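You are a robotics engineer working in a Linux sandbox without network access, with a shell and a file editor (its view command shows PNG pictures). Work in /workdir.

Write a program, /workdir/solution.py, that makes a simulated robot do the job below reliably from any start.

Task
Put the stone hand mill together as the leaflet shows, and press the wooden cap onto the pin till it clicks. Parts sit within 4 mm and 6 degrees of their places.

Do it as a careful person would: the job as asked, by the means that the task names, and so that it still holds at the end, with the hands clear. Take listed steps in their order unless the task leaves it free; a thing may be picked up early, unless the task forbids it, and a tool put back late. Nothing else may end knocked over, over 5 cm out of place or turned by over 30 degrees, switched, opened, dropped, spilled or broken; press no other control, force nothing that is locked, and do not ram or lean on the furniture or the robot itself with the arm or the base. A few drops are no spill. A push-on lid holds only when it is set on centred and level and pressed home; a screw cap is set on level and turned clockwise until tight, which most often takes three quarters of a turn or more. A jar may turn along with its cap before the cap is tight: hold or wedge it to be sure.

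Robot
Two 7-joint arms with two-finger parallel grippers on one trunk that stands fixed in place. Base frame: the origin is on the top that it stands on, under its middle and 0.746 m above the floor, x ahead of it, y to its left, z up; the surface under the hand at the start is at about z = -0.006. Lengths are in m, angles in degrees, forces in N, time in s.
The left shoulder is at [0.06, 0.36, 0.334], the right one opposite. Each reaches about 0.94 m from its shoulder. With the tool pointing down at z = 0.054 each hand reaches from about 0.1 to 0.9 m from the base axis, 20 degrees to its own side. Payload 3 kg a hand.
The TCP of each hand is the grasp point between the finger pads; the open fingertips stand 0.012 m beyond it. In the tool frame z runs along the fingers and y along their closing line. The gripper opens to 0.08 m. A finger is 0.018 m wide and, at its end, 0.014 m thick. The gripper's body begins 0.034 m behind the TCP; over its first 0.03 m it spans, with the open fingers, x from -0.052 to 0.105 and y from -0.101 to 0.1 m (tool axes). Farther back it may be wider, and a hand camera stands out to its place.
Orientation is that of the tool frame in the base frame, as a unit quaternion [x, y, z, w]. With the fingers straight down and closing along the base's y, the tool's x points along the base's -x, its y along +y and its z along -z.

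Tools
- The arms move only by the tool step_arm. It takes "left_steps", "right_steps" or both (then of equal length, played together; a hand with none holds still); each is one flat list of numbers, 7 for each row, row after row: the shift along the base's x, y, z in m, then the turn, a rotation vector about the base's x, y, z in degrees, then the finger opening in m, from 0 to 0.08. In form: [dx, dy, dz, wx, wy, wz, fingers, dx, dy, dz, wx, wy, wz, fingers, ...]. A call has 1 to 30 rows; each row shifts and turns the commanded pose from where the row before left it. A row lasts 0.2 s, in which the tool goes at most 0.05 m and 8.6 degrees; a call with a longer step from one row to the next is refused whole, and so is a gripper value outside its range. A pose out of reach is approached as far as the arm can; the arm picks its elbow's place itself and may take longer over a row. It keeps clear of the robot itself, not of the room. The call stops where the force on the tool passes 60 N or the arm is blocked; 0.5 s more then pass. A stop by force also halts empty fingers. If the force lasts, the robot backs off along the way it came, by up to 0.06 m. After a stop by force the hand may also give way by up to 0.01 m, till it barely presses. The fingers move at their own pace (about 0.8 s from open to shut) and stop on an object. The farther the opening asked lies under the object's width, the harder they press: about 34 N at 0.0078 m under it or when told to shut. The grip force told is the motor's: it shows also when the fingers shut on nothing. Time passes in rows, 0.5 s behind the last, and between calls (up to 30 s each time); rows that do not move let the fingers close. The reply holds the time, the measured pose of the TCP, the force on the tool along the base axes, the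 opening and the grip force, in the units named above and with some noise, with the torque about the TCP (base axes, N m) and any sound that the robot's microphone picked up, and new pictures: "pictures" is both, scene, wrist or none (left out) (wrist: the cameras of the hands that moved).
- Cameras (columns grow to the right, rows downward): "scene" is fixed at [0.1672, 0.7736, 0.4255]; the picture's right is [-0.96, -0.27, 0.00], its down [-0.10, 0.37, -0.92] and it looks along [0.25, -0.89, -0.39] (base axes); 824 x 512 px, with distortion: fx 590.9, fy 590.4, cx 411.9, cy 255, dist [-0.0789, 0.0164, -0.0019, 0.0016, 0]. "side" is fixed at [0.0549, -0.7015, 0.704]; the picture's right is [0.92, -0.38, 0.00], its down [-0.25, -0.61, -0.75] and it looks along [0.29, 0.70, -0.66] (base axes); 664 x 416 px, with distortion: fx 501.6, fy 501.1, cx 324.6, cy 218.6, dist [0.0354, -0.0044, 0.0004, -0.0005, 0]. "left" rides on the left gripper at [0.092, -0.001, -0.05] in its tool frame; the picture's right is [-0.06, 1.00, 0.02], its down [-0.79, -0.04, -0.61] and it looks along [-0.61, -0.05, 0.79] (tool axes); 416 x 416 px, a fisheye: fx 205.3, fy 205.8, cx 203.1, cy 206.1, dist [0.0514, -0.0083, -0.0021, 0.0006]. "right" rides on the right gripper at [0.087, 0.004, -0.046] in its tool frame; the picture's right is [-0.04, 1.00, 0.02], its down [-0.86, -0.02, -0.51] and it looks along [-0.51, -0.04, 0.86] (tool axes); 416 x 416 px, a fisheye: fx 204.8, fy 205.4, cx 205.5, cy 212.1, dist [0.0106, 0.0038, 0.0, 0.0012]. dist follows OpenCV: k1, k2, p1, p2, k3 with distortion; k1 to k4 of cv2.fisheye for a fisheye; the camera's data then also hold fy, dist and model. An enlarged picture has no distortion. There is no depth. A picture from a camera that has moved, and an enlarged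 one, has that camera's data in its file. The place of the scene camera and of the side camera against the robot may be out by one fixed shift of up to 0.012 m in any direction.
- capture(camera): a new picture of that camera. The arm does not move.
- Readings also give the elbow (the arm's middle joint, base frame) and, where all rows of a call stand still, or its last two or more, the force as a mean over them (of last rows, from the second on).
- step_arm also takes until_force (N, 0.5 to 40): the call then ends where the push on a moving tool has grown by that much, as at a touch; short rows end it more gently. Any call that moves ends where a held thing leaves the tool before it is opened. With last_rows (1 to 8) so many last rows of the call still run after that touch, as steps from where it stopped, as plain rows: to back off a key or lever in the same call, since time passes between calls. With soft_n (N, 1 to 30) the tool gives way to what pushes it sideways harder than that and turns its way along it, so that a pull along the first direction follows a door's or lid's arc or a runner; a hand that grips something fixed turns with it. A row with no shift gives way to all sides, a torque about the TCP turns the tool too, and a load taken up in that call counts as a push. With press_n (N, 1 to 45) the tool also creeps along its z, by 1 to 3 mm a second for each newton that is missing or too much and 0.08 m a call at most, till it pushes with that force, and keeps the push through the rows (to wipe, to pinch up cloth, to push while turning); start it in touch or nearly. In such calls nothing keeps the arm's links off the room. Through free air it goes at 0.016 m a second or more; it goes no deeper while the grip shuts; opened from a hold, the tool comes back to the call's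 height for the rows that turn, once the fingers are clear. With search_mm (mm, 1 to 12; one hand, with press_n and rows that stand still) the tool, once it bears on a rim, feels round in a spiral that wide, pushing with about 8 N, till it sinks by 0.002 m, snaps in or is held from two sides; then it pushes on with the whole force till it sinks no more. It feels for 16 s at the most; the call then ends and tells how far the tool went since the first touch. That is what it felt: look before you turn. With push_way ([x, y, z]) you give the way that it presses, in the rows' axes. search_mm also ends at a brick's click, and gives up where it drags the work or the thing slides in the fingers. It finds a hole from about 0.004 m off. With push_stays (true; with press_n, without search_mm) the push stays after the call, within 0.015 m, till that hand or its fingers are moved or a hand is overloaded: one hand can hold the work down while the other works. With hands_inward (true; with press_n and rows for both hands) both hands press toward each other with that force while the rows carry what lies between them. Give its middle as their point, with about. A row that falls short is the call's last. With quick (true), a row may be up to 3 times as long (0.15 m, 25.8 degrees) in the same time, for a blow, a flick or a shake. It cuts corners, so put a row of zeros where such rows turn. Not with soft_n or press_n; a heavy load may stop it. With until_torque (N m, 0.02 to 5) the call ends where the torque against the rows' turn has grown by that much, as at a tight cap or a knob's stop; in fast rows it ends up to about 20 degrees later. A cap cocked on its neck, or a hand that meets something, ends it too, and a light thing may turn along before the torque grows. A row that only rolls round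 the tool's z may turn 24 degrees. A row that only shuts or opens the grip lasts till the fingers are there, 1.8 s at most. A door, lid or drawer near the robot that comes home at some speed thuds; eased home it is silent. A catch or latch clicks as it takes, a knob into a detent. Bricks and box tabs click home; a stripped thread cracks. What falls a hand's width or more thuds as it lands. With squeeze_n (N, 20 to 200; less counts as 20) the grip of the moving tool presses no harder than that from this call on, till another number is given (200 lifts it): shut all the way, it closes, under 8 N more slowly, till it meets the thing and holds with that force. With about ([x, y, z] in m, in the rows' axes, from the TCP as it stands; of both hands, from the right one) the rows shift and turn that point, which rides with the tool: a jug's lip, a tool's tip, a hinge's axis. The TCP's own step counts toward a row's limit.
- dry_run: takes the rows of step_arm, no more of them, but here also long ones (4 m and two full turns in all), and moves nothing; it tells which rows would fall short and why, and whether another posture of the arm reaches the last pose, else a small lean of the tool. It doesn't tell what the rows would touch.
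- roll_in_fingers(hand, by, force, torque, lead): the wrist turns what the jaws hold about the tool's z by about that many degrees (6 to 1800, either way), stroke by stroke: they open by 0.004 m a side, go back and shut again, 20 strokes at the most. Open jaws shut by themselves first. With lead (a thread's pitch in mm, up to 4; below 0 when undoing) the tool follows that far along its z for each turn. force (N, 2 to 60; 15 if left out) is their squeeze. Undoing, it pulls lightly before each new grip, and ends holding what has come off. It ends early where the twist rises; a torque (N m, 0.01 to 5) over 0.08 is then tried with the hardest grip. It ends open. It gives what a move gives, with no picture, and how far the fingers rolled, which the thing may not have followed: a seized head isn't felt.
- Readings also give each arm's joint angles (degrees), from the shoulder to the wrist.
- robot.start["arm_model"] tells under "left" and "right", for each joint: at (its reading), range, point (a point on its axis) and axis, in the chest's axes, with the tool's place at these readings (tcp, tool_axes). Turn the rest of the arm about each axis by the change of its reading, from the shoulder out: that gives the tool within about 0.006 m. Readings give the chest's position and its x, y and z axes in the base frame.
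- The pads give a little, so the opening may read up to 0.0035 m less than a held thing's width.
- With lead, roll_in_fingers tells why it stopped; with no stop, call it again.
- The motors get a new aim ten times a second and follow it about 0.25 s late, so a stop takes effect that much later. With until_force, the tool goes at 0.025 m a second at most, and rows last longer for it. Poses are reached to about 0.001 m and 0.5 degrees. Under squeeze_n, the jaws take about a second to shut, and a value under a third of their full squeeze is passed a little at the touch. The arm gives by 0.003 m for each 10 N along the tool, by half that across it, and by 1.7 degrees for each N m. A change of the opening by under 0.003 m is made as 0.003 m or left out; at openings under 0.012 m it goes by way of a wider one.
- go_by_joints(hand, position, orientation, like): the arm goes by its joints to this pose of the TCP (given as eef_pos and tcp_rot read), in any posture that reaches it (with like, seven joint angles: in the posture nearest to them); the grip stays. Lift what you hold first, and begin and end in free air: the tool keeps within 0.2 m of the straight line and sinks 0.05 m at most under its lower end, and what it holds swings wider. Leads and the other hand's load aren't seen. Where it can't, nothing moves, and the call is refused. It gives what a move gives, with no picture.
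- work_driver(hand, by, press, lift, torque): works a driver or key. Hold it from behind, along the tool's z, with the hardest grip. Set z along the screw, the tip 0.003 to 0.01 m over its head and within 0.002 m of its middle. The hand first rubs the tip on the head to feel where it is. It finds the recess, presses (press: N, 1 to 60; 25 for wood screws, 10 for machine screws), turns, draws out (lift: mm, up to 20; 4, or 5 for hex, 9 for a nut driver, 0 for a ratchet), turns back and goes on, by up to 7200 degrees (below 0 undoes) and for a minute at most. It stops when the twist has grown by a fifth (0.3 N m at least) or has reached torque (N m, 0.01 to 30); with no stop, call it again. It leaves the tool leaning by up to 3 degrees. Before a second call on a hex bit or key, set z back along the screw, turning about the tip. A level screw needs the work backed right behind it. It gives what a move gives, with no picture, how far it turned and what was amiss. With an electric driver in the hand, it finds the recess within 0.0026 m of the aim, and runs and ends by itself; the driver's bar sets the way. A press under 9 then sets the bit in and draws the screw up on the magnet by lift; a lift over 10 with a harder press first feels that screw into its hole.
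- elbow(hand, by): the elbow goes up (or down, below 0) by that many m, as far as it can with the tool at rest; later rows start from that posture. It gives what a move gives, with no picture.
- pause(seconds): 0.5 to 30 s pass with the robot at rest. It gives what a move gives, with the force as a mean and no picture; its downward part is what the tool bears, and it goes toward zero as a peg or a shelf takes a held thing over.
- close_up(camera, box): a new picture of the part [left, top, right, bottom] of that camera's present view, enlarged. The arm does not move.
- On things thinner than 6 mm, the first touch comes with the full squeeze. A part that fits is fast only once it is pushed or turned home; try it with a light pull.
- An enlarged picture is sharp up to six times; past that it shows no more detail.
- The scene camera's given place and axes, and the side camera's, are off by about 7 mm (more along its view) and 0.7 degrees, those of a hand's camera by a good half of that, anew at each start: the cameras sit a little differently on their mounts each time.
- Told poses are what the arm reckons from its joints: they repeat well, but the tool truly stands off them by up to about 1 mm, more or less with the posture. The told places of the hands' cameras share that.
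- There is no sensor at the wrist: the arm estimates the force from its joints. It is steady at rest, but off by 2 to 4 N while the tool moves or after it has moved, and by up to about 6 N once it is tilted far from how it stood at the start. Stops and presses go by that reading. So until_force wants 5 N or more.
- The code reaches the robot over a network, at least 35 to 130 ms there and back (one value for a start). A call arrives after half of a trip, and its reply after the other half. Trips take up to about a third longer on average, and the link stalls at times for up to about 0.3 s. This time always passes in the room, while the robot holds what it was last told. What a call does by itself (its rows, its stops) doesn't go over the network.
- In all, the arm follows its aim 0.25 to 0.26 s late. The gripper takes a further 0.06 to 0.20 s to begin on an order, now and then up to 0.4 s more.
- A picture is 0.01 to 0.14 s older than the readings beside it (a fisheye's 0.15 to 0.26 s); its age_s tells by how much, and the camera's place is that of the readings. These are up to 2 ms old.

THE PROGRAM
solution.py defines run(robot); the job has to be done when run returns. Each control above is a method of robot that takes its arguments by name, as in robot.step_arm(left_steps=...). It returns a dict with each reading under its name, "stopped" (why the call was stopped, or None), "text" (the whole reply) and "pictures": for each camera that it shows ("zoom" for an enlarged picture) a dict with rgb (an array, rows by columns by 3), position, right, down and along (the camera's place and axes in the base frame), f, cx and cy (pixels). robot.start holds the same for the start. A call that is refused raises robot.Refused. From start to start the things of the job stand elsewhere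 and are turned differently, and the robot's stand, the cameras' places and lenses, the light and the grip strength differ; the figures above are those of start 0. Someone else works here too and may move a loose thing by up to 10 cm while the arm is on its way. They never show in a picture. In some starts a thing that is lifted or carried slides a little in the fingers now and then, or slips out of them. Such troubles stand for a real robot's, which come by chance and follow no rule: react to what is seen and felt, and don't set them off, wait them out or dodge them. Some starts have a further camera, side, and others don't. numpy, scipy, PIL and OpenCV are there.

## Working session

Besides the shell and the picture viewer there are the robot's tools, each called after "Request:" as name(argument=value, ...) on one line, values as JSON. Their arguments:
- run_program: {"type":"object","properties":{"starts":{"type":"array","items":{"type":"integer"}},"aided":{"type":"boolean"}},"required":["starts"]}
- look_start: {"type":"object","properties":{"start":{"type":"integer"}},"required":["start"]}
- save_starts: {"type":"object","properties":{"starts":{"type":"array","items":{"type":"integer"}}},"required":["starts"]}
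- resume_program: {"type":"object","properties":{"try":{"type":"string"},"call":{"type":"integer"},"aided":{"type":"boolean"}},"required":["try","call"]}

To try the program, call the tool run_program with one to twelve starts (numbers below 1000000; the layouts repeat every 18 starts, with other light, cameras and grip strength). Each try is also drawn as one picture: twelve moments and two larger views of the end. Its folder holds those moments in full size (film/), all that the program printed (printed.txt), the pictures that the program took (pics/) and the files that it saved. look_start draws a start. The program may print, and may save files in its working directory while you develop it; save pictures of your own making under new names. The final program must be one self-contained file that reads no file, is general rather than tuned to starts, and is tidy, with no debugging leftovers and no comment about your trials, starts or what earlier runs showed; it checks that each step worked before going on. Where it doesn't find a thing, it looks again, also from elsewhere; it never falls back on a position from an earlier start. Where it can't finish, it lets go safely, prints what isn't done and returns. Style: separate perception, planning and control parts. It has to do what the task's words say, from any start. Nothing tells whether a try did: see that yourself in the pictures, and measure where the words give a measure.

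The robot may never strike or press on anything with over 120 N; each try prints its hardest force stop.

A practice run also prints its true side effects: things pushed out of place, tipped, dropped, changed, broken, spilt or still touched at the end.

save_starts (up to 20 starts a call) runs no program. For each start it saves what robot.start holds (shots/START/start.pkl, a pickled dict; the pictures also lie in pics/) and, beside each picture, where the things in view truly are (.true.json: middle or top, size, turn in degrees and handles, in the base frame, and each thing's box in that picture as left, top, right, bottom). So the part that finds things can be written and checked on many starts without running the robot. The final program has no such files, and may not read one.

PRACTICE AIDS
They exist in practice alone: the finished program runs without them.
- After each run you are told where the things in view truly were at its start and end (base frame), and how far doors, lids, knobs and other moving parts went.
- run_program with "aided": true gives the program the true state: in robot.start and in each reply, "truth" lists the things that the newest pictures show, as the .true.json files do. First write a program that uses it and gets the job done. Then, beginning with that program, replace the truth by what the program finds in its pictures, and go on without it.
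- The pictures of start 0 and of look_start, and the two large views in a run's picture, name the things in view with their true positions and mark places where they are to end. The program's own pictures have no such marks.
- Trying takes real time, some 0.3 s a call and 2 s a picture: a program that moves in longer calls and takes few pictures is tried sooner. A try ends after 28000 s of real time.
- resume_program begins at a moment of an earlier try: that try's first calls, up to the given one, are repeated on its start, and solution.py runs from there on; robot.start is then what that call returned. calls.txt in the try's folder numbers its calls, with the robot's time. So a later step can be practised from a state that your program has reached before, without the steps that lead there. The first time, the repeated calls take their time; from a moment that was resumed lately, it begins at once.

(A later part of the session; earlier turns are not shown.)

```bash
cd /workdir && sed -n 378,420p src/a_*.py; sed -n 1,232p src/d_*.py
```

```text
FINGERTIP, PAD_WIDTH, WIDE_OPEN = 12 * MM, 18 * MM, 80 * MM


def finger_boxes(gap):
    """The fingers in the tool frame, as boxes (frame, low corner, high corner)."""
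    boxes = []
    for side in (0, 180):
        pad = turn(side * Z) @ shift(gap / 2 * Y)
        shank = pad @ shift(np.array([0, 12, -5]) * MM) @ turn(30 * X)
        boxes += [(pad, (-9, 0, -5.5), (9, 15, 12)), (shank, (-10, -4, -22), (10, 4, 0)),
                  (pad, (-10.5, 12, -36), (10.5, 27, -23))]
    return [(frame, np.array(low) * MM, np.array(high) * MM) for frame, low, high in boxes]


PALM_BOX = (np.eye(4), np.array([-23, -103, -112]) * MM, np.array([23, 103, -34]) * MM)


@lru_cache(maxsize=None)
def finger_points(gap):
    return np.concatenate([apply(frame, box_surface(low, high, 4.5 * MM))
                           for frame, low, high in finger_boxes(gap)])


def points_on(*boxes):
    """Points on boxes that are given as (low corner, high corner, spacing), in millimetres."""
    return np.concatenate([box_surface(np.array(low), np.array(high), step) for low, high, step in boxes]) * MM


def hand_points():
    """Points on the palm, its plug and the flange, in the tool frame."""
    return points_on((PALM_BOX[1] / MM, PALM_BOX[2] / MM, 11), ((-53, -19, -88), (-28, 19, -48), 11),
                     ((-48, -85, -165), (48, 85, -112), 25), ((-50, -50, -290), (50, 50, -165), 25))


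def camera_points(camera):
    return points_on((camera / MM - (14, 16, 30), camera / MM + (24, 16, 6), 10), ((23, -7, -100), (85, 7, -68), 14))


# ======================================================================================
# Planning
# ======================================================================================

UPPER_ARM, FOREARM, ELBOW_OFFSET, WRIST_LENGTH, WRIST_OFFSET = 0.316, 0.384, 0.0825, 0.207, 0.088
COLUMN_RADIUS, POLE_RADIUS, SELF_MARGIN = 0.078, 0.05, 0.024
TRAVEL_HEIGHT = 0.125
WAY_DOWN = (0.14, 0.07, 0)
WORK_HALF_WIDTH = 0.57

# The parts in the leaflet's order, each with the part that carries it and its place on that part.
SEATS = {
    "pin": ("base", (0, 0, BORE_FLOOR)),
    "stone": ("base", (0, 0, BED_HEIGHT)),
    "bridge": ("stone", (0, 0, STONE_HEIGHT - SLOT_DEPTH)),
    "cap": ("base", (0, 0, BORE_FLOOR + PIN_SHOULDER)),
    "handle": ("stone", (0, HANDLE_OFFSET, STONE_HEIGHT - TENON_LENGTH)),
}
MOST_SKEW = {"pin": 6, "stone": 1.5, "bridge": 4, "cap": 10, "handle": 5}
TAKERS = {"pin": ["base"], "stone": ["base"], "bridge": ["stone", "pin"], "cap": ["pin"], "handle": ["stone"]}
THICKNESS = {"pin": 10, "stone": STONE_RADIUS - EYE_RADIUS, "bridge": BRIDGE_SIZE[1], "cap": 26, "handle": 26.5}


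@dataclass(frozen=True)
class Stroke:
    """How a part goes in (mm): its way from the first touch, how short of home it is let go,
    how much shorter it may stop, and the push (N) that ends the stroke."""
    way: float
    short: float
    allowance: float
    force: float = 8


STROKES = {"pin": Stroke(24, 0.5, 12), "stone": Stroke(47.6, 0, 3, force=25), "bridge": Stroke(27.6, 3.5, 3),
           "cap": Stroke(9, 0, 5), "handle": Stroke(24.3, 0.5, 3.5)}


def signed_angle(a, b, about):
    return np.degrees(np.arctan2(dot(np.cross(a, b), about), dot(a, b)))


def barrier(value, easy, limit):
    """A cost that grows from zero at easy to four at the limit, and is infinite beyond it."""
    part = np.maximum((value - easy) / (limit - easy), 0)
    return np.where(part <= 1, 4 * part ** 2, np.inf)


def corner(a, b, opposite):
    """A triangle's angle (rad) between its sides a and b."""
    return np.arccos(np.clip((a * a + b * b - opposite ** 2) / (2 * a * b), -1, 1))


class Limb:
    """How an arm moves and what room its hand takes up. A posture is a row of seven joint angles.

    barred lists the poses that the arm has failed to get to."""

    def __init__(self, shoulder, model, camera):
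        self.shoulder, self.camera = shoulder, camera
        self.signs = np.where(np.arange(7) % 2, 1, np.sign(model["axis"][0][2]))
        low, high = model["range"][6]
        self.rolls = self.signs[6] * np.arange(low + 12, high - 12, 4)
        self.hand, self.camera_body = hand_points(), camera_points(origin(camera.told_mount))
        self.wrist = points_on(((-50, -60, -50), (50, 130, 50), 35))
        self.barred = []

    def bearing(self, point):
        return heading(point - self.shoulder)

    def tool(self, posture):
        links = [self.shoulder, 0 * Z, 0 * Z, (ELBOW_OFFSET, 0, UPPER_ARM), (-ELBOW_OFFSET, 0, FOREARM), 0 * Z,
                 (-WRIST_OFFSET, 0, WRIST_LENGTH)]
        pose = np.eye(4)
        for link, angle, joint in zip(links, posture * self.signs, (Z, Y, Z, Y, Z, Y, Z)):
            pose = pose @ shift(link) @ turn(angle * joint)
        return pose

    def postures(self, tool, heights):
        """Rough postures and their strain, for the pose raised by each height and for each roll of the hand."""
        roll = np.radians(self.rolls)[:, None]
        hinge = np.sin(roll) * tool[:3, 0] + np.cos(roll) * tool[:3, 1]
        wrist = (origin(tool) - self.shoulder - WRIST_LENGTH * axis(tool) + np.array(heights)[:, None, None] * Z
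                 + WRIST_OFFSET * (np.cos(roll) * tool[:3, 0] - np.sin(roll) * tool[:3, 1]))
        reach, ahead = length(wrist)[..., None], unit(wrist)
        upper, fore = np.hypot(UPPER_ARM, ELBOW_OFFSET), np.hypot(FOREARM, ELBOW_OFFSET)
        rise = corner(upper, reach, fore) + np.arctan(ELBOW_OFFSET / UPPER_ARM)
        fall = corner(fore, reach, upper) + np.arctan(ELBOW_OFFSET / FOREARM)

        # The elbow has to swing round the line to the wrist till the forearm stands square to the hinge.
        normal = np.cross(ahead, hinge)
        aside = dot(ahead, hinge) / np.tan(fall) / np.maximum(length(normal)[..., None], 1e-6)
        normal, aside = unit(normal), np.clip(aside, -1, 1)
        elbow = aside * np.cross(normal, ahead) + np.sqrt(1 - aside ** 2) * normal * np.sign(normal[..., 2:])
        elbow_axis, forearm = np.cross(elbow, ahead), np.cos(fall) * ahead - np.sin(fall) * elbow

        out = length(wrist[..., :2])[..., None]
        bend = np.degrees(rise + fall)
        twist, flex = signed_angle(elbow_axis, hinge, forearm), signed_angle(forearm, axis(tool), hinge)
        bearing, stoop = np.degrees([np.arctan2(wrist[..., 1:2], wrist[..., :1]), np.arctan2(out, wrist[..., 2:]) - rise])
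        strain = (barrier(np.abs(elbow_axis[..., 2:]), 0, 0.3) + barrier(np.abs(aside), 0.8, 0.99)
                  + barrier(bend, 163, 172) + barrier(bend, 125, 45) + barrier(out, 0.23, 0.198)
                  + barrier(np.abs(twist), 0, 152) + barrier(flex, -8, -26) + (roll / 2.5) ** 2)
        angles = np.broadcast_arrays(bearing, stoop, 0, bend, twist, flex, self.rolls[:, None])
        return np.concatenate(angles, -1) * self.signs, strain[..., 0]

    def stance(self, tool, heights=(0,)):
        """The rough posture at the last height from which all the heights are easiest to reach, and its strain."""
        postures, strain = self.postures(tool, heights)
        best = strain.max(0).argmin()
        barred = any(length((origin(tool) - origin(pose)) / [1, 1, 4]) < 0.03 and length(turn_between(tool, pose)) < 10
                     for pose in self.barred)
        return postures[-1, best], np.inf if barred else strain[:, best].max()

    def settle(self, tool, near, same_roll):
        """The posture that reaches the pose exactly and lies nearest to the given one."""
        def errors(posture):
            pose = self.tool(posture)
            return [*(origin(pose) - origin(tool)) / MM, *turn_between(tool, pose) * 4,
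                    *(posture - near) * [0.01, 0.01, 0.01, 0.01, 0.01, 0.01, 0.01 + 0.1 * same_roll]]
        return least_squares(errors, near, method="lm", xtol=1e-4).x

    def body(self, posture):
        """Points on the hand (less its fingers), its camera and the wrist, in the tool frame."""
        wrist = turn(-posture[6] * self.signs[6] * Z) @ shift([WRIST_OFFSET, 0, -WRIST_LENGTH])
        return np.concatenate([self.hand, self.camera_body, apply(wrist, self.wrist)])

    def aim(self, target, distance, twist, pitch, rise):
        """The tool pose whose camera has the target at this distance, rise above the picture's middle."""
        pose = turn(self.bearing(target) * Z) @ turn(pitch * Y) @ turn(twist * Z) @ FINGERS_DOWN
        seen = apply(pose @ self.camera.mount, unit(np.array([0, -rise, 1])) * distance)
        return shift(target - seen) @ pose


class Scene:
    """What is known of the table and the things on it."""

    def __init__(self, shoulders, midline):
        self.columns = np.array(shoulders)[:, :2]
        self.things = {}
        self.table, self.scale, self.midline = 0.0, 1.0, midline

    @property
    def free_height(self):
        """The height above which only things that are already known can be met."""
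        return self.table + (TRAVEL_HEIGHT if "leaflet" in self.things else SHAPES["leaflet"].height * MM + 0.03)

    @property
    def far_edge(self):
        """The leaflet stands at the back of the table; a wall may follow right behind it."""
        leaflet = self.things.get("leaflet")
        return leaflet.pose[0, 3] + leaflet.shape.high[0] * MM if leaflet else 0.7

    def add(self, *things):
        self.things.update((thing.kind, thing) for thing in things)

    def others(self, *kinds):
        return [thing for kind, thing in self.things.items() if kind not in kinds]

    def column_clearance(self, points):
        return length(points[:, None, :2] - self.columns).min() - COLUMN_RADIUS

    def clearance(self, points, *ignored, enough=0.03):
        """The least distance from the points to the table, its edges, the robot's columns and the things."""
        least = min(enough, points[:, 2].min() - self.table, self.far_edge - points[:, 0].max(),
                    WORK_HALF_WIDTH - np.abs(points[:, 1] - self.midline).max(),
                    self.column_clearance(points), length(points[:, :2]).min() - POLE_RADIUS)
        for thing in self.others(*ignored):
            near = points[length(points - thing.middle) < thing.extent + least]
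            least = thing.distance(near).min(initial=least)
        return least

    def spots(self, levels=(0,)):
        """A grid over the work area, at these heights above the table (nominal millimetres)."""
        return lattice(np.arange(0.12, self.far_edge - CELL, CELL),
                       self.midline + span_of(WORK_HALF_WIDTH - CELL / 2, CELL),
                       self.table + np.array(levels) * self.scale * MM)

    def resting_spots(self):
        """Where a loose part may rest: on the table, on a board, or on the mill."""
        base = self.things["base"]
        high = self.spots((BED_HEIGHT, BED_HEIGHT + STONE_HEIGHT))
        return np.concatenate([self.spots((0, BOARD_SIZE[2])), high[length((high - base.middle)[:, :2]) < 0.11]])

    def is_over_bed(self, thing):
        return length((thing.middle - self.things["base"].middle)[:2]) < STONE_RADIUS * self.scale * MM

    def seat(self, kind):
        """The pose that a part has in the finished mill."""
        carrier, place = SEATS[kind]
        return self.things[carrier].pose @ shift(np.array(place) * self.scale * MM)

    def is_seated(self, kind):
        if kind not in self.things or SEATS[kind][0] not in self.things:
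            return False
        thing = self.things[kind]
        goal = thing.at(self.seat(kind))
        skew = thing.tilt
        if kind == "bridge":
            skew = min(angle_between(sign * thing.pose[:3, 0], goal.pose[:3, 0]) for sign in (1, -1))
        return length(thing.middle - goal.middle) < 3 * MM and skew < MOST_SKEW[kind]

    def is_capped(self):
        """Whether the cap sits on the pin's tip, pressed home or not."""
        cap = self.things.get("cap")
        if cap is None:
            return False
        offset = origin(cap.pose) - origin(self.seat("cap"))
        return length(offset[:2]) < 4 * MM and abs(offset[2]) < 12 * MM and cap.tilt < 15

    def seated_poses(self, thing):
        if thing.kind == "bridge":
            turns = [0 * Z, 180 * Z, 180 * X, 180 * Y]
        else:
            turns = [angle * Z for angle in range(0, 360, 15)]
        seated = thing.at(self.seat(thing.kind))
        return [seated.moved(turn_about(seated.middle, seated.pose[:3, :3] @ degrees)) for degrees in turns]


def arm_clearance(scene, limb, tool, posture, *ignored):
    return min(scene.clearance(apply(tool, limb.body(posture)), *ignored),
               scene.column_clearance(apply(tool, limb.hand)) - SELF_MARGIN)


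def joint_line(postures, step):
    """Postures on the way through the given ones, between which no big joint turns by more than the step."""
    for start, end in zip(postures, postures[1:]):
        count = int(np.abs((end - start) / [1, 1, 1, 1, 2, 2, 4]).max() / step) + 1
        yield from np.linspace(start, end, count + 1)[1:]


def crossing(scene, limb, posture, goal, carried, sink=0.0):
    """Postures that lead over the things, from straight above the hand to straight above the goal.
```

```bash
cd /workdir && cat src/e_*.py
```

```text
# ======================================================================================
# Control
# ======================================================================================

ROW_TIME = 0.2
MOST_ROWS = 30
FREE_SPEED, CARRY_SPEED, NEAR_SPEED, TOUCH_SPEED = 0.2, 0.12, 0.04, 0.008

# What each arm looks for at first on its half of the table; what is missed is sought on both halves.
FIRST_SOUGHT = {"left": ["stone"], "right": ["handle", "bridge", "pin", "cap"]}


class Trouble(Exception):
    """Something did not go as planned."""


def paced(path, speed):
    """Poses along the path, one for each row, that start and end gently."""
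    turn_speed = min(38, 320 * speed)
    legs = [max(length(origin(b) - origin(a)) / speed, length(turn_between(a, b)) / turn_speed, 1e-6)
            for a, b in zip(path, path[1:])]
    times = np.cumsum([0, *legs])
    ramp = int(np.ceil(speed / NEAR_SPEED))
    count = int(np.ceil(times[-1] / ROW_TIME)) + ramp - 1
    steps = np.minimum(np.minimum(np.arange(count), np.arange(count)[::-1]) + 1, ramp)
    poses = []
    for place in np.interp(np.cumsum(steps) / steps.sum() * times[-1], times, np.arange(len(path))):
        i = min(int(place), len(path) - 2)
        poses.append(blend(path[i], path[i + 1], place - i))
    return poses


class Arm:
    """One arm with its gripper and camera.

    pose is measured, command is the pose that it hunts round; load is the held part, in the tool frame."""

    def __init__(self, robot, side):
        self.robot, self.side = robot, side
        self.heard_click = False
        self.read(robot.start)
        self.command, self.opening = self.pose, WIDE_OPEN
        self.load, self.load_gap = None, 0.0
        self.camera = HandCamera(robot.capture(camera=side)["pictures"][side], self.pose)
        model = robot.start["arm_model"][side]
        self.limb = Limb(np.add(robot.start["chest position"], model["point"][0]), model, self.camera)

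    def read(self, reply):
        self.pose = shift(reply[f"{self.side}_eef_pos"])
        self.pose[:3, :3] = Rotation.from_quat(reply[f"{self.side}_tcp_rot"]).as_matrix()
        self.gap = reply[f"{self.side}_finger_gap"]
        self.posture = np.array(reply[f"{self.side}_joint angles"])
        self.force = np.array(reply[f"{self.side}_wrist_force"])
        self.reply = reply

    def steps(self, poses):
        return {f"{self.side}_steps": [float(value) for a, b in zip([self.command, *poses], poses)
                                       for value in (*(origin(b) - origin(a)), *turn_between(a, b), self.opening)]}

    def order(self, control, goal, **arguments):
        """Give the robot an order that is to bring the hand to the goal, and take in its reply."""
        try:
            self.read(control(**arguments))
        except self.robot.Refused as refusal:
            raise Trouble(f"a move was refused: {refusal}") from refusal
        self.heard_click |= bool(re.search(r"heard:.*(snap|click)", self.reply["text"]))
        on_course = goal is not None and not self.reply["stopped"] and self.is_at(goal, 2 * MM)
        self.command = blend(goal, self.pose, 0.35) if on_course else self.pose
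        if self.load and self.gap < self.load_gap / 2:
            kind, self.load = self.load.kind, None
            raise Trouble(f"the {kind} slipped out of the fingers")

    def play(self, poses, **options):
        self.order(self.robot.step_arm, None if "press_n" in options else poses[-1], **self.steps(poses), **options)

    def swing(self, postures):
        """Go through the postures by the joints. Tells whether the arm came to the last without being stopped."""
        for posture in joint_line(postures, 45):
            pose = self.limb.tool(posture)
            self.order(self.robot.go_by_joints, pose, hand=self.side, position=origin(pose).tolist(),
                       orientation=Rotation.from_matrix(pose[:3, :3]).as_quat().tolist(), like=posture.tolist())
            if self.reply["stopped"]:
                return False
        return True

    def follow(self, path, speed, **options):
        """Go along the path. Tells whether the arm came to its end without being stopped."""
        poses = paced([self.command, *path], speed)
        for first in range(0, len(poses), MOST_ROWS):
            self.play(poses[first:first + MOST_ROWS], **options)
            if self.reply["stopped"]:
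                return False
        return True

    def is_at(self, pose, tolerance):
        return (length(origin(pose) - origin(self.pose)) < tolerance
                and length(turn_between(self.pose, pose)) < tolerance / MM)

    def approach(self, pose, speed):
        return self.is_at(pose, 2 * MM) or self.follow([pose], speed)

    def glide(self, pose):
        """Make a short move through free air."""
        if not self.follow([pose], NEAR_SPEED):
            raise Trouble(f"the {self.side} arm was stopped")

    def creep(self, path, force=8):
        """Go slowly along the path, till something is touched. Tells whether the way was free."""
        return self.follow(path, TOUCH_SPEED, until_force=force)

    def rise(self, height, speed=NEAR_SPEED):
        """Go straight up. After a push the arm first has to unbend, and so it may take two goes."""
        goal = shift(height * Z) @ self.command
        if self.follow([goal], speed) and not self.is_at(goal, 2 * MM):
            self.follow([goal], speed)

    def stay(self, rows, **options):
        self.play([self.command] * rows, **options)

    def set_fingers(self, opening):
        if opening != self.opening:
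            self.opening = min(opening, WIDE_OPEN)
            self.stay(2)

    def carried(self):
        """Points on the fingers and their load, in the tool frame."""
        fingers = finger_points(round(max(self.gap, self.opening), 3))
        return np.concatenate([fingers, self.load.surface()]) if self.load else fingers

    def come_to_rest(self):
        """Wait till the hand stands still: a picture is older than the pose that is told with it."""
        for _ in range(5):
            before = self.pose
            self.read(self.robot.pause(seconds=0.5))
            if self.is_at(before, 0.25 * MM):
                return

    def look(self, points=None, margin=0.01):
        """The camera's whole picture, or an enlarged one of the points."""
        self.come_to_rest()
        if points is None:
            picture = self.robot.capture(camera=self.side)["pictures"][self.side]
        else:
            box = self.camera.frame(self.pose, points, margin)
            picture = self.robot.close_up(camera=self.side, box=box)["pictures"]["zoom"]
        return View(picture, self.camera, self.gap)


class Crew:
    """The two arms: one works while the other waits high above the table."""

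    def __init__(self, robot):
        self.arms = {side: Arm(robot, side) for side in ("right", "left")}
        self.limbs = {side: arm.limb for side, arm in self.arms.items()}
        self.scene = Scene([limb.shoulder for limb in self.limbs.values()],
                           np.mean([arm.pose[1, 3] for arm in self.arms.values()]))
        self.working = None

    def heard_click(self):
        return any(arm.heard_click for arm in self.arms.values())

    def raise_hands(self):
        for arm in self.arms.values():
            points = apply(arm.pose, np.concatenate([arm.limb.body(arm.posture), arm.carried()]))
            arm.approach(shift(max(self.scene.free_height - points[:, 2].min(), 0) * Z) @ arm.pose, CARRY_SPEED)

    def move(self, arm, goal, sink=0.0):
        """Take the arm to a pose in free air, from which it is to sink further. Tells whether there was a way."""
        speed, points = CARRY_SPEED if arm.load else FREE_SPEED, np.concatenate([arm.limb.hand, arm.carried()])
        if length((apply(goal, points) - apply(arm.pose, points))[:, :2]).max() < 0.045 and (goal[2, 3] > arm.pose[2, 3] - 0.01):
            free = arm.follow([goal], speed)
        else:
            postures = crossing(self.scene, arm.limb, arm.posture, goal, arm.carried(), sink)
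            if postures is None:
                return False
            arm.limb.barred.append(goal)
            free = (arm.approach(arm.limb.tool(postures[0]), speed) and arm.swing([arm.posture, *postures[1:]])
                    and arm.approach(goal, speed))
            arm.limb.barred.pop()
        if not free or not arm.is_at(goal, 5 * MM):
            arm.limb.barred.append(goal)
            raise Trouble(f"the {arm.side} arm was stopped on its way")
        return True

    def park(self, arm):
        spot = arm.limb.shoulder + [0.38, 0, 0.25]
        spot[1] = np.clip(spot[1], self.scene.midline - 0.42, self.scene.midline + 0.42)
        if not arm.is_at(shift(spot) @ FINGERS_DOWN, 5 * MM):
            self.move(arm, shift(spot) @ FINGERS_DOWN)

    def call(self, arm):
        if self.working is not arm:
            self.park(next(other for other in self.arms.values() if other is not arm))
            self.working = arm

    def travel(self, arm, goal, sink=0.0):
        self.call(arm)
        return self.move(arm, goal, sink)

    def nearest_first(self, point):
        """The arms in the order in which they suit a place, with a liking for the one at work."""
        return sorted(self.arms.values(),
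                      key=lambda arm: max(length((point - arm.limb.shoulder)[:2]), 0.58) - 0.02 * (arm is self.working))


class Scout:
    """Carries the cameras about and keeps the scene up to date."""

    def __init__(self, crew):
        self.crew, self.scene = crew, crew.scene
        self.surveys = itertools.count()

    def aim(self, arm, target, distance, twist, pitch, rise=0.25):
        arm.set_fingers(WIDE_OPEN)
        poses = viewpoints(self.scene, arm.limb, target, distance, twist, pitch, rise)
        return any(self.crew.travel(arm, pose) for pose in itertools.islice(poses, 4))

    def calibrate(self, arm, height_known):
        """Calibrate the arm's camera on the base. Returns the views and the height of the base's face."""
        face, mirror = self.scene.things["base"].on_axis(BED_HEIGHT), np.sign(arm.limb.shoulder[1])
        wishes = [(0.25, 0, 0), (0.16, 70, 0), (0.17, 0, 28), (0.19, 0, -20), (0.16, -60, 0), (0.17, -120, 10)]
        views = [arm.look(face[None], 0.085) for distance, twist, pitch in wishes
                 if self.aim(arm, face, distance, mirror * twist, pitch)]
        height = calibrate(arm.camera, views, face, 0.047, height_known) if len(views) >= 4 else None
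        if height is None:
            raise Trouble(f"the {arm.side} camera's views of the base do not agree")
        return views, height

    def find_base(self, arm):
        """Find the base and the leaflet from above, and take the mill's size and the table's height."""
        scene, views = self.scene, []
        for offsets in ((0.12, -0.12), (-0.3, 0, 0.3)):
            views += [arm.look() for offset in offsets
                      if self.aim(arm, np.array([0.3, scene.midline + offset, scene.table]), 0.42, 0, 15)]
            found = overview(views, scene.spots())
            if found:
                break
        else:
            raise Trouble("the base and the leaflet are not to be seen")
        scene.add(*found)
        scene.midline = scene.things["base"].middle[1]
        close, height = self.calibrate(arm, False)
        scene.table = height - BED_HEIGHT * MM
        scene.add(*overview(views, scene.spots()))
        base = measure_base(np.array([*scene.things["base"].middle[:2], height]), close)
        if base.score < RECOGNISED:
            raise Trouble("the base could not be measured")
        scene.add(base)
        scene.table, scene.scale = base.pose[2, 3], base.scale

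    def survey(self, arm):
        """Pictures of the arm's half of the table; each survey is taken from somewhat other places."""
        base, mirror = origin(self.scene.things["base"].pose), np.sign(arm.limb.shoulder[1])
        nudge = 0.025 * np.sin(next(self.surveys) // 2 * np.array([2.1, 4.2, 0]))
        offsets = [(-0.05, 0.05), (0.06, 0.05), (0.06, 0.2), (-0.05, 0.2), (-0.05, 0.35), (0.06, 0.35)]
        return [arm.look() for x, y in offsets
                if self.aim(arm, np.array([base[0] + x, self.scene.midline + mirror * y, base[2]]) + nudge,
                            0.28, 0, 20)]

    def close_views(self, points, margin):
        """Enlarged pictures of the points from three sides."""
        target = (points.min(0) + points.max(0)) / 2
        for arm in self.crew.nearest_first(target):
            way = -1 if (arm.posture * arm.limb.signs)[6] > 0 else 1
            views = [arm.look(points, margin) for twist in (75, 0, -75)
                     if self.aim(arm, target, 0.17, way * twist, 0, 0.08)]
            if len(views) >= 2:
                return views
        return []

    def inspect(self, guess):
        """What a close look shows where a thing is thought to be."""
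        return identify(guess, self.close_views(guess.surface(), 0.014), self.scene.others(guess.kind))

    def search(self, kind, views):
        """Look closely at the likeliest places that a survey shows. Tells whether the thing was found."""
        scene, found = self.scene, []
        spots = scene.spots() if kind == "base" else scene.resting_spots()
        for guess in candidates(kind, [scene.scale], spots, views, scene.others(kind), 4):
            found = best_first([*found, self.inspect(guess)])
            if found[0].score > CERTAIN:
                break
        if not found or found[0].score < RECOGNISED:
            return False
        scene.add(found[0])
        return True

    def look_over(self, arm, kinds):
        """Survey the arm's half of the table for its board and these things. Tells whether all were found."""
        scene, views = self.scene, self.survey(arm)
        half = scene.spots()[(scene.spots()[:, 1] - scene.midline) * arm.limb.shoulder[1] > 0]
        scene.add(*find_board(views, half, scene.scale, scene.others("board", "rack")))
        return all([self.search(kind, views) for kind in kinds])

    def take_stock(self):
        """Calibrate both cameras and find the things on the table."""
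        first, second = sorted(self.crew.arms.values(), key=lambda arm: abs(arm.limb.shoulder[1] - self.scene.midline))
        self.find_base(first)
        self.look_over(first, FIRST_SOUGHT[first.side])
        self.calibrate(second, True)
        self.look_over(second, FIRST_SOUGHT[second.side])

    def locate(self, kind):
        """Find a thing afresh: where it was last seen, or else anywhere on the table."""
        scene = self.scene
        last = scene.things.get(kind)
        if last:
            seen = self.inspect(last)
            if seen.score > (RECOGNISED if length(seen.middle - last.middle) < 3 * MM else CERTAIN):
                scene.add(seen)
                return
        if kind != "base":
            scene.things.pop(kind, None)
        near = last.middle if last else origin(self.crew.working.pose)
        for arm in sorted(self.crew.arms.values(), key=lambda arm: (scene.midline - near[1]) * arm.limb.shoulder[1]):
            if self.look_over(arm, [kind]):
                return
        raise Trouble(f"the {kind} is not to be found")

    def review(self):
        """Measure the base and the parts on it afresh; a part that is no longer there is sought."""
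        def stayed(thing, seen, least):
            return seen.score > (least if length(seen.middle - thing.middle) < 2 * MM else RECOGNISED)

        scene = self.scene
        base = scene.things["base"]
        mounted = [thing for kind, thing in scene.things.items() if kind in SEATS and scene.is_over_bed(thing)]
        bed = Thing("stone", scene.seat("stone"), scene.scale)
        enclosed = scene.is_seated("pin") and scene.is_seated("stone")
        views = self.close_views(np.concatenate([thing.surface() for thing in [bed, *mounted]]), 0.025)
        seen = refine(base, views, scene.others("base"))
        if not stayed(base, seen, FAINT):
            self.locate("base")
            moved = shift(scene.things["base"].middle - base.middle)
            scene.add(*(thing.moved(moved) for thing in mounted))
            raise Trouble("the base has moved")
        scene.add(seen)
        for thing in sorted(mounted, key=lambda thing: -thing.middle[2]):
            if thing.kind == "pin" and scene.is_capped():
                continue
            seen = refine(thing, views, scene.others(thing.kind))
            if stayed(thing, seen, STILL_THERE):
                scene.add(seen)
            elif not (thing.kind == "pin" and enclosed):
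                self.locate(thing.kind)
```

```bash
cd /workdir && cat src/f_*.py src/c_*.py
```

```text
class Fitter:
    """Picks the parts up and puts them in their places."""

    def __init__(self, crew):
        self.crew, self.scene = crew, crew.scene

    def go(self, arm, goal, sink):
        if not self.crew.travel(arm, goal, sink):
            arm.limb.barred.append(goal)
            raise Trouble(f"the {arm.side} arm cannot get to its work")

    def choose(self, thing):
        """The best move for the part to which, and through which, its arm finds a way."""
        for _ in range(12):
            plan = next_move(self.scene, self.crew.limbs, thing)
            if plan is None:
                break
            arm, fingers = self.crew.arms[plan.side], finger_points(round(plan.grip.opening, 3))
            there = crossing(self.scene, arm.limb, arm.posture, plan.grip.tool, fingers)
            loaded = np.concatenate([fingers, to_local(plan.grip.tool, plan.grip.held.surface())])
            if there and crossing(self.scene, arm.limb, there[-1], plan.end, loaded):
                return plan
            arm.limb.barred.append(plan.end if there else plan.grip.tool)
        raise Trouble(f"there is no way to take hold of the {thing.kind}")

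    def confirm(self, arm, thing, tolerance):
        """Check from where the hand is that the part still lies in its place."""
        view = arm.look(thing.surface(), 0.012)
        seen = track(thing, view, self.scene.others(thing.kind))
        if seen.score < 0.4 or length(seen.middle - thing.middle) > tolerance:
            raise Trouble(f"the {thing.kind} is no longer where it was")
        return seen

    def pick(self, arm, thing, grip):
        hold, settling = inverse(thing.pose) @ grip.tool, inverse(thing.pose) @ grip.held.pose
        tips = apply(grip.tool, finger_points(round(grip.opening, 3)))[:, 2].min()
        height = thing.surface()[:, 2].max() + 0.012 - tips
        arm.set_fingers(grip.opening)
        self.go(arm, shift(height * Z) @ grip.tool, height)
        thing = self.confirm(arm, thing, 6 * MM)
        arm.glide(shift(height * Z) @ thing.pose @ hold)
        if not arm.creep([thing.pose @ hold]) and not arm.is_at(thing.pose @ hold, 1.5 * MM):
            raise Trouble(f"the fingers met something beside the {thing.kind}")
        thing = self.confirm(arm, thing, 3 * MM)
        arm.set_fingers(0)
        if not 0.6 < arm.gap / (THICKNESS[thing.kind] * thing.mm) < 1.5:
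            arm.set_fingers(grip.opening)
            raise Trouble(f"the fingers did not close on the {thing.kind}")
        arm.load, arm.load_gap = thing.at(inverse(arm.pose) @ thing.pose @ settling), arm.gap
        del self.scene.things[thing.kind]
        arm.rise(0.03)
        self.check_load(arm)

    def check_load(self, arm):
        """See how the part sits in the fingers."""
        view = arm.look(apply(arm.pose, arm.load.surface()), 0.008)
        held = find_held(arm.load.moved(arm.pose), view, self.scene.others())
        if held.score < 0.35:
            raise Trouble(f"the {held.kind} cannot be made out in the fingers")
        arm.load = held.moved(inverse(arm.pose))

    def release(self, arm):
        """Open the fingers a little and draw them up clear of the part."""
        thing, arm.load = arm.load.moved(arm.pose), None
        self.scene.add(thing)
        if thing.kind == "stone":
            arm.opening = arm.gap + 3.5 * MM
            outward = unit((origin(arm.pose) - thing.middle) * (X + Y))
            arm.play([shift(outward * MM) @ arm.command] * 4)
        else:
            arm.set_fingers(arm.gap + 10 * MM)
        tips = apply(arm.pose, finger_points(round(arm.gap, 3)))[:, 2].min()
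        arm.rise(0.012, 2 * TOUCH_SPEED)
        arm.rise(max(thing.surface()[:, 2].max() - tips, 0.02))

    def set_down(self, arm, goal):
        """Put the held part down on the table."""
        self.go(arm, shift(0.02 * Z) @ goal.pose @ inverse(arm.load.pose), 0.02)
        self.check_load(arm)
        tool = goal.pose @ inverse(arm.load.pose)
        arm.glide(shift(0.012 * Z) @ tool)
        arm.creep([tool], 20 if goal.kind == "stone" else 6)
        self.release(arm)

    def put_away(self, arm):
        """Get rid of the held part: on a free spot of the table, or else on whatever lies below it."""
        held = arm.load.moved(arm.pose)
        goals = resting_poses([held], free_spots(self.scene, {arm.side: arm.limb}, held))
        tools = [goal.pose @ inverse(arm.load.pose) for goal in goals]
        costs = [posture_cost(arm.limb, tool) + crowding_cost(self.scene, arm.limb, tool, arm.gap + 0.01, goal)
                 for goal, tool in zip(goals, tools)]
        for i in np.argsort(costs)[:10]:
            if costs[i] < np.inf and self.crew.travel(arm, shift(0.02 * Z) @ tools[i], 0.02):
                self.set_down(arm, goals[i])
                return
        arm.creep([shift((self.scene.table - apply(arm.pose, arm.carried())[:, 2].min()) * Z) @ arm.command])
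        self.release(arm)

    def sight(self, arm, kind):
        """Measure, past the held part, the things that are to take it."""
        scene = self.scene
        held = arm.load.moved(arm.pose)
        for name in TAKERS[kind]:
            thing = scene.things[name]
            if name == "pin":
                view = arm.look(thing.on_axis(PIN_SHOULDER)[None], 0.022)
            else:
                view = arm.look(thing.surface(), 0.004)
            seen = track(thing, view, [held, *scene.others(name)])
            if seen.score < 0.4:
                raise Trouble(f"the {name} is not where it was")
            scene.add(seen)

    def way_in(self, arm, goal):
        """The tool poses that lead the held part from just above its first touch to its place."""
        stroke, short = STROKES[goal.kind].way, STROKES[goal.kind].short
        tool = goal.pose @ inverse(arm.load.pose)
        up = goal.mm * Z
        if goal.kind == "stone":
            outward = unit((origin(tool) - goal.middle) * (X + Y)) * MM
            offsets = [4 * outward + (stroke + 3) * up, 4 * outward + 8 * up, 0.8 * outward]
        elif goal.kind in ("bridge", "cap"):
            to_tip = (self.scene.things["pin"].on_axis(PIN_LENGTH) - goal.middle) * (X + Y)
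            offsets = [to_tip + (stroke + 3) * up, to_tip + (stroke - 7) * up]
            offsets += [(SLOT_DEPTH + 3) * up, short * up] if goal.kind == "bridge" else []
        else:
            offsets = [(stroke + 3) * up, short * up]
        return [shift(offset) @ tool for offset in offsets]

    def insert(self, arm, goal):
        """Lead the held part into its place and let it go; where it catches, look again and feel for the way."""
        kind, stroke = goal.kind, STROKES[goal.kind]
        variant = inverse(self.scene.seat(kind)) @ goal.pose
        for attempt in range(4):
            pose = lookout(self.scene, arm.limb, self.way_in(arm, goal)[0], arm.load, arm.gap)
            self.go(arm, pose, 0.015 + stroke.way * MM)
            self.sight(arm, kind)
            self.check_load(arm)
            goal = goal.at(self.scene.seat(kind) @ variant)
            entry, *way = self.way_in(arm, goal)
            arm.glide(entry)
            arm.creep(way, stroke.force)
            if attempt and kind != "stone" and arm.pose[2, 3] - way[-1][2, 3] > stroke.allowance * MM:
                arm.stay(3, press_n=8, search_mm=4, push_way=[0, 0, -1])
                arm.creep([shift(min(way[-1][2, 3] - arm.pose[2, 3], 0) * Z) @ arm.command], 6)
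            if arm.pose[2, 3] - way[-1][2, 3] < stroke.allowance * MM:
                self.release(arm)
                return
            arm.rise(entry[2, 3] - arm.pose[2, 3] + 5 * MM)
        raise Trouble(f"the {kind} does not go into its place")

    def advance(self, kind):
        """Put the part in its place, or else on the table where it lies more handily. Tells which it was."""
        thing = self.scene.things[kind]
        plan = self.choose(thing)
        arm = self.crew.arms[plan.side]
        self.pick(arm, thing, plan.grip)
        if plan.final:
            self.insert(arm, plan.goal.moved(shift(-STROKES[kind].short * thing.mm * Z)))
        else:
            self.set_down(arm, plan.goal)
        return plan.final

    def press_cap(self):
        """Press the cap home with shut fingers, harder and harder till it clicks."""
        cap = self.scene.things["cap"]
        top = cap.on_axis(cap.shape.height)
        for arm, twist in itertools.product(self.crew.nearest_first(top), (0, 50, -50)):
            tool = shift(top + FINGERTIP * Z) @ turn((arm.limb.bearing(top) + twist) * Z) @ FINGERS_DOWN
            arm.set_fingers(0)
            if self.crew.travel(arm, shift(8 * MM * Z) @ tool, 0.02):
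                break
        else:
            raise Trouble("no hand can get above the cap")
        if arm.creep([shift(-0.012 * Z) @ tool]):
            raise Trouble("the fingers did not meet the cap")
        for force in (18, 32, 45):
            arm.stay(6, press_n=force)
            if self.crew.heard_click():
                break
        else:
            arm.follow([shift(-3 * MM * Z) @ arm.command], TOUCH_SPEED / 4, until_force=7)
        arm.rise(0.03)


class Job:
    """Takes the leaflet's steps in their order and sees that each has worked before the next."""

    MOST_ROUNDS, MOST_TROUBLES = 24, 3

    def __init__(self, robot):
        self.crew = Crew(robot)
        self.scene, self.scout, self.fitter = self.crew.scene, Scout(self.crew), Fitter(self.crew)
        self.stock_taken = self.cap_pressed = self.in_doubt = False

    def open_steps(self):
        return [kind for kind in SEATS if not self.scene.is_seated(kind) or (kind == "cap" and not self.cap_pressed)]

    def free_hands(self):
        for arm in self.crew.arms.values():
            if arm.load:
                self.fitter.put_away(arm)

    def do_step(self, kind):
        if not self.stock_taken:
            self.crew.raise_hands()
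            self.scout.take_stock()
            self.stock_taken, self.in_doubt = True, False
        if self.in_doubt or kind not in self.scene.things:
            self.free_hands()
            self.crew.raise_hands()
            self.scout.locate(kind)
            self.scout.review()
            self.in_doubt = False
        elif kind == "cap" and self.scene.is_capped():
            self.fitter.press_cap()
            self.cap_pressed = True
            self.scout.review()
        elif self.fitter.advance(kind):
            self.scout.review()
        else:
            self.scout.locate(kind)

    def assemble(self):
        troubles = 0
        for _ in range(self.MOST_ROUNDS):
            if not self.open_steps() or troubles == self.MOST_TROUBLES:
                return
            try:
                self.do_step(self.open_steps()[0])
            except Trouble as trouble:
                print(f"Trouble: {trouble}.")
                self.in_doubt = True
                troubles += 1

    def withdraw(self):
        try:
            self.free_hands()
            for arm in self.crew.arms.values():
                self.crew.park(arm)
        except Trouble as trouble:
            print(f"Trouble: {trouble}.")

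    def report(self):
        for kind in self.open_steps():
            print(f"Not done: the {kind} is not home.")
        if not self.open_steps():
            print("The mill is assembled" + ("." if self.crew.heard_click() else ", but the cap was not heard to click."))


def run(robot):
    job = Job(robot)
    job.assemble()
    job.withdraw()
    job.report()
# How each thing may rest: its tilt, and the turns to try with it (degrees).
ATTITUDES = {
    "base": [(0, [0])],
    "stone": [(0, range(0, 180, 15))],
    "pin": [(0, [0]), (90, range(0, 360, 10))],
    "bridge": [(0, range(0, 180, 8)), (10, range(0, 360, 10)), (90, range(0, 90, 30))],
    "cap": [(0, [0]), (90, range(0, 360, 60)), (180, [0])],
    "handle": [(0, [0]), (86, range(0, 360, 10))],
    "board": [(0, range(0, 90, 3))],
    "leaflet": [(0, range(-24, 25, 2))],
}
SIZES = np.arange(0.88, 1.13, 0.04)
CELL = 0.06
CERTAIN, RECOGNISED, STILL_THERE, FAINT = 0.68, 0.52, 0.42, 0.35


def doubted(thing, obstacles):
    """The thing with its score lowered as far as it cuts into others."""
    return replace(thing, score=thing.score - thing.overlap(obstacles))


def candidates(kind, scales, spots, views, obstacles=(), count=1):
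    """The likeliest places of a thing that rests near one of the spots, the best first."""
    guesses = [Thing(kind, turn(yaw * Z) @ turn(tilt * Y), scale).set_down(0 * Z)
               for scale in scales for tilt, yaws in ATTITUDES[kind] for yaw in yaws]
    steps = span_of(CELL / 2, 3 * MM)
    found = sweep(guesses, spots, lattice(steps, steps, [0]), views, obstacles)[:150]
    return distinct(best_first(doubted(thing, obstacles) for thing in found), 0.02, count)


def look_alikes(thing):
    """The thing in those poses that are hard to tell apart from afar."""
    turns = {
        "stone": [0 * Z, 180 * Z],
        "pin": [0 * X, 180 * X],
        "handle": [0 * X, 180 * X],
        "bridge": [angle * X for angle in range(0, 180, 30)],
        "cap": [0 * X, 180 * X, *(apply(turn(angle * Z), 90 * X) for angle in range(0, 360, 60))],
        "rack": [angle * Z for angle in range(0, 360, 90)],
    }.get(thing.kind, [0 * Z])
    return [thing.moved(turn_about(thing.middle, thing.pose[:3, :3] @ degrees)) for degrees in turns]


def refine(guess, views, obstacles):
    """The exact pose of a thing that lies within a centimetre of the guess, from close views."""
    freedom = SLIDING if guess.kind == "base" else FREE
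    rough = fit(guess, views, freedom, 6 * MM, obstacles)
    starts = [guess, *(rough.moved(shift(step * axis(rough.pose))) for step in span_of(freedom[2] / 2, 5 * MM))]
    return best_first(doubted(fit(start, views, freedom, 3 * MM, obstacles), obstacles) for start in starts)[0]


def identify(guess, views, obstacles):
    """The same for a thing that may also lie another way round."""
    return best_first([refine(thing, views, obstacles) for thing in look_alikes(guess)])[0]


def overview(views, spots):
    """The base and the leaflet, roughly; nothing unless both are seen."""
    found = candidates("base", SIZES, spots, views) + candidates("leaflet", [1.0], spots, views)
    return found if len(found) == 2 and found[0].score > 0.46 and found[1].score > 0.38 else []


def measure_base(face, views):
    """The base, with its size, from close views and a first guess at the middle of its face."""
    guesses = [Thing("base", shift(face - BED_HEIGHT * scale * MM * Z), scale) for scale in SIZES]
    best = best_first([fit(guess, views[:3], LEVEL_AND_SIZE, 6 * MM) for guess in guesses])[0]
    return fit(best, views, LEVEL_AND_SIZE, 2 * MM)


def find_board(views, spots, scale, obstacles):
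    """The board that lies near one of the spots, with sockets or without; nothing if none is seen."""
    found = candidates("board", [scale], spots, views, obstacles)
    if not found:
        return []
    racks = [fit(rack, views, SLIDING) for rack in look_alikes(replace(found[0], kind="rack"))]
    racks = best_first(racks)
    if racks[0].score > racks[-1].score + 0.06 and racks[0].score > 0.3:
        return racks[:1]
    near = spots[length(spots - found[0].middle) < 1.5 * CELL]
    return [board for board in candidates("board", SIZES, near, views, obstacles) if board.score > 0.45]


def track(thing, view, obstacles):
    """A thing that may have slid a little since it was measured."""
    return best_first([fit(thing, [view], SLIDING, reach * MM, obstacles) for reach in (1.5, 3, 6)])[0]


def find_held(thing, view, obstacles):
    """A part between the fingers, where it may have slid along the pads or turned about their line."""
    give = 0.1 if thing.kind in ("stone", "bridge") else 0.01
    freedom = (4 * MM, 1 * MM, 4 * MM, give, 0.2, give, 0)
    best = best_first([fit(thing, [view], freedom, reach * MM, obstacles, view.tool) for reach in (2, 5)])[0]
    if best.score > 0.6:
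        return best
    slips = [view.tool @ shift(np.array([x, 0, z]) * MM) @ turn(angle * Y) @ inverse(view.tool)
             for x, z, angle in lattice((-6, 0, 6), (0, 6), (-15, 0, 15))]
    return best_first([best, *(fit(thing.moved(slip), [view], freedom, 5 * MM, obstacles, view.tool)
                               for slip in slips)])[0]
```

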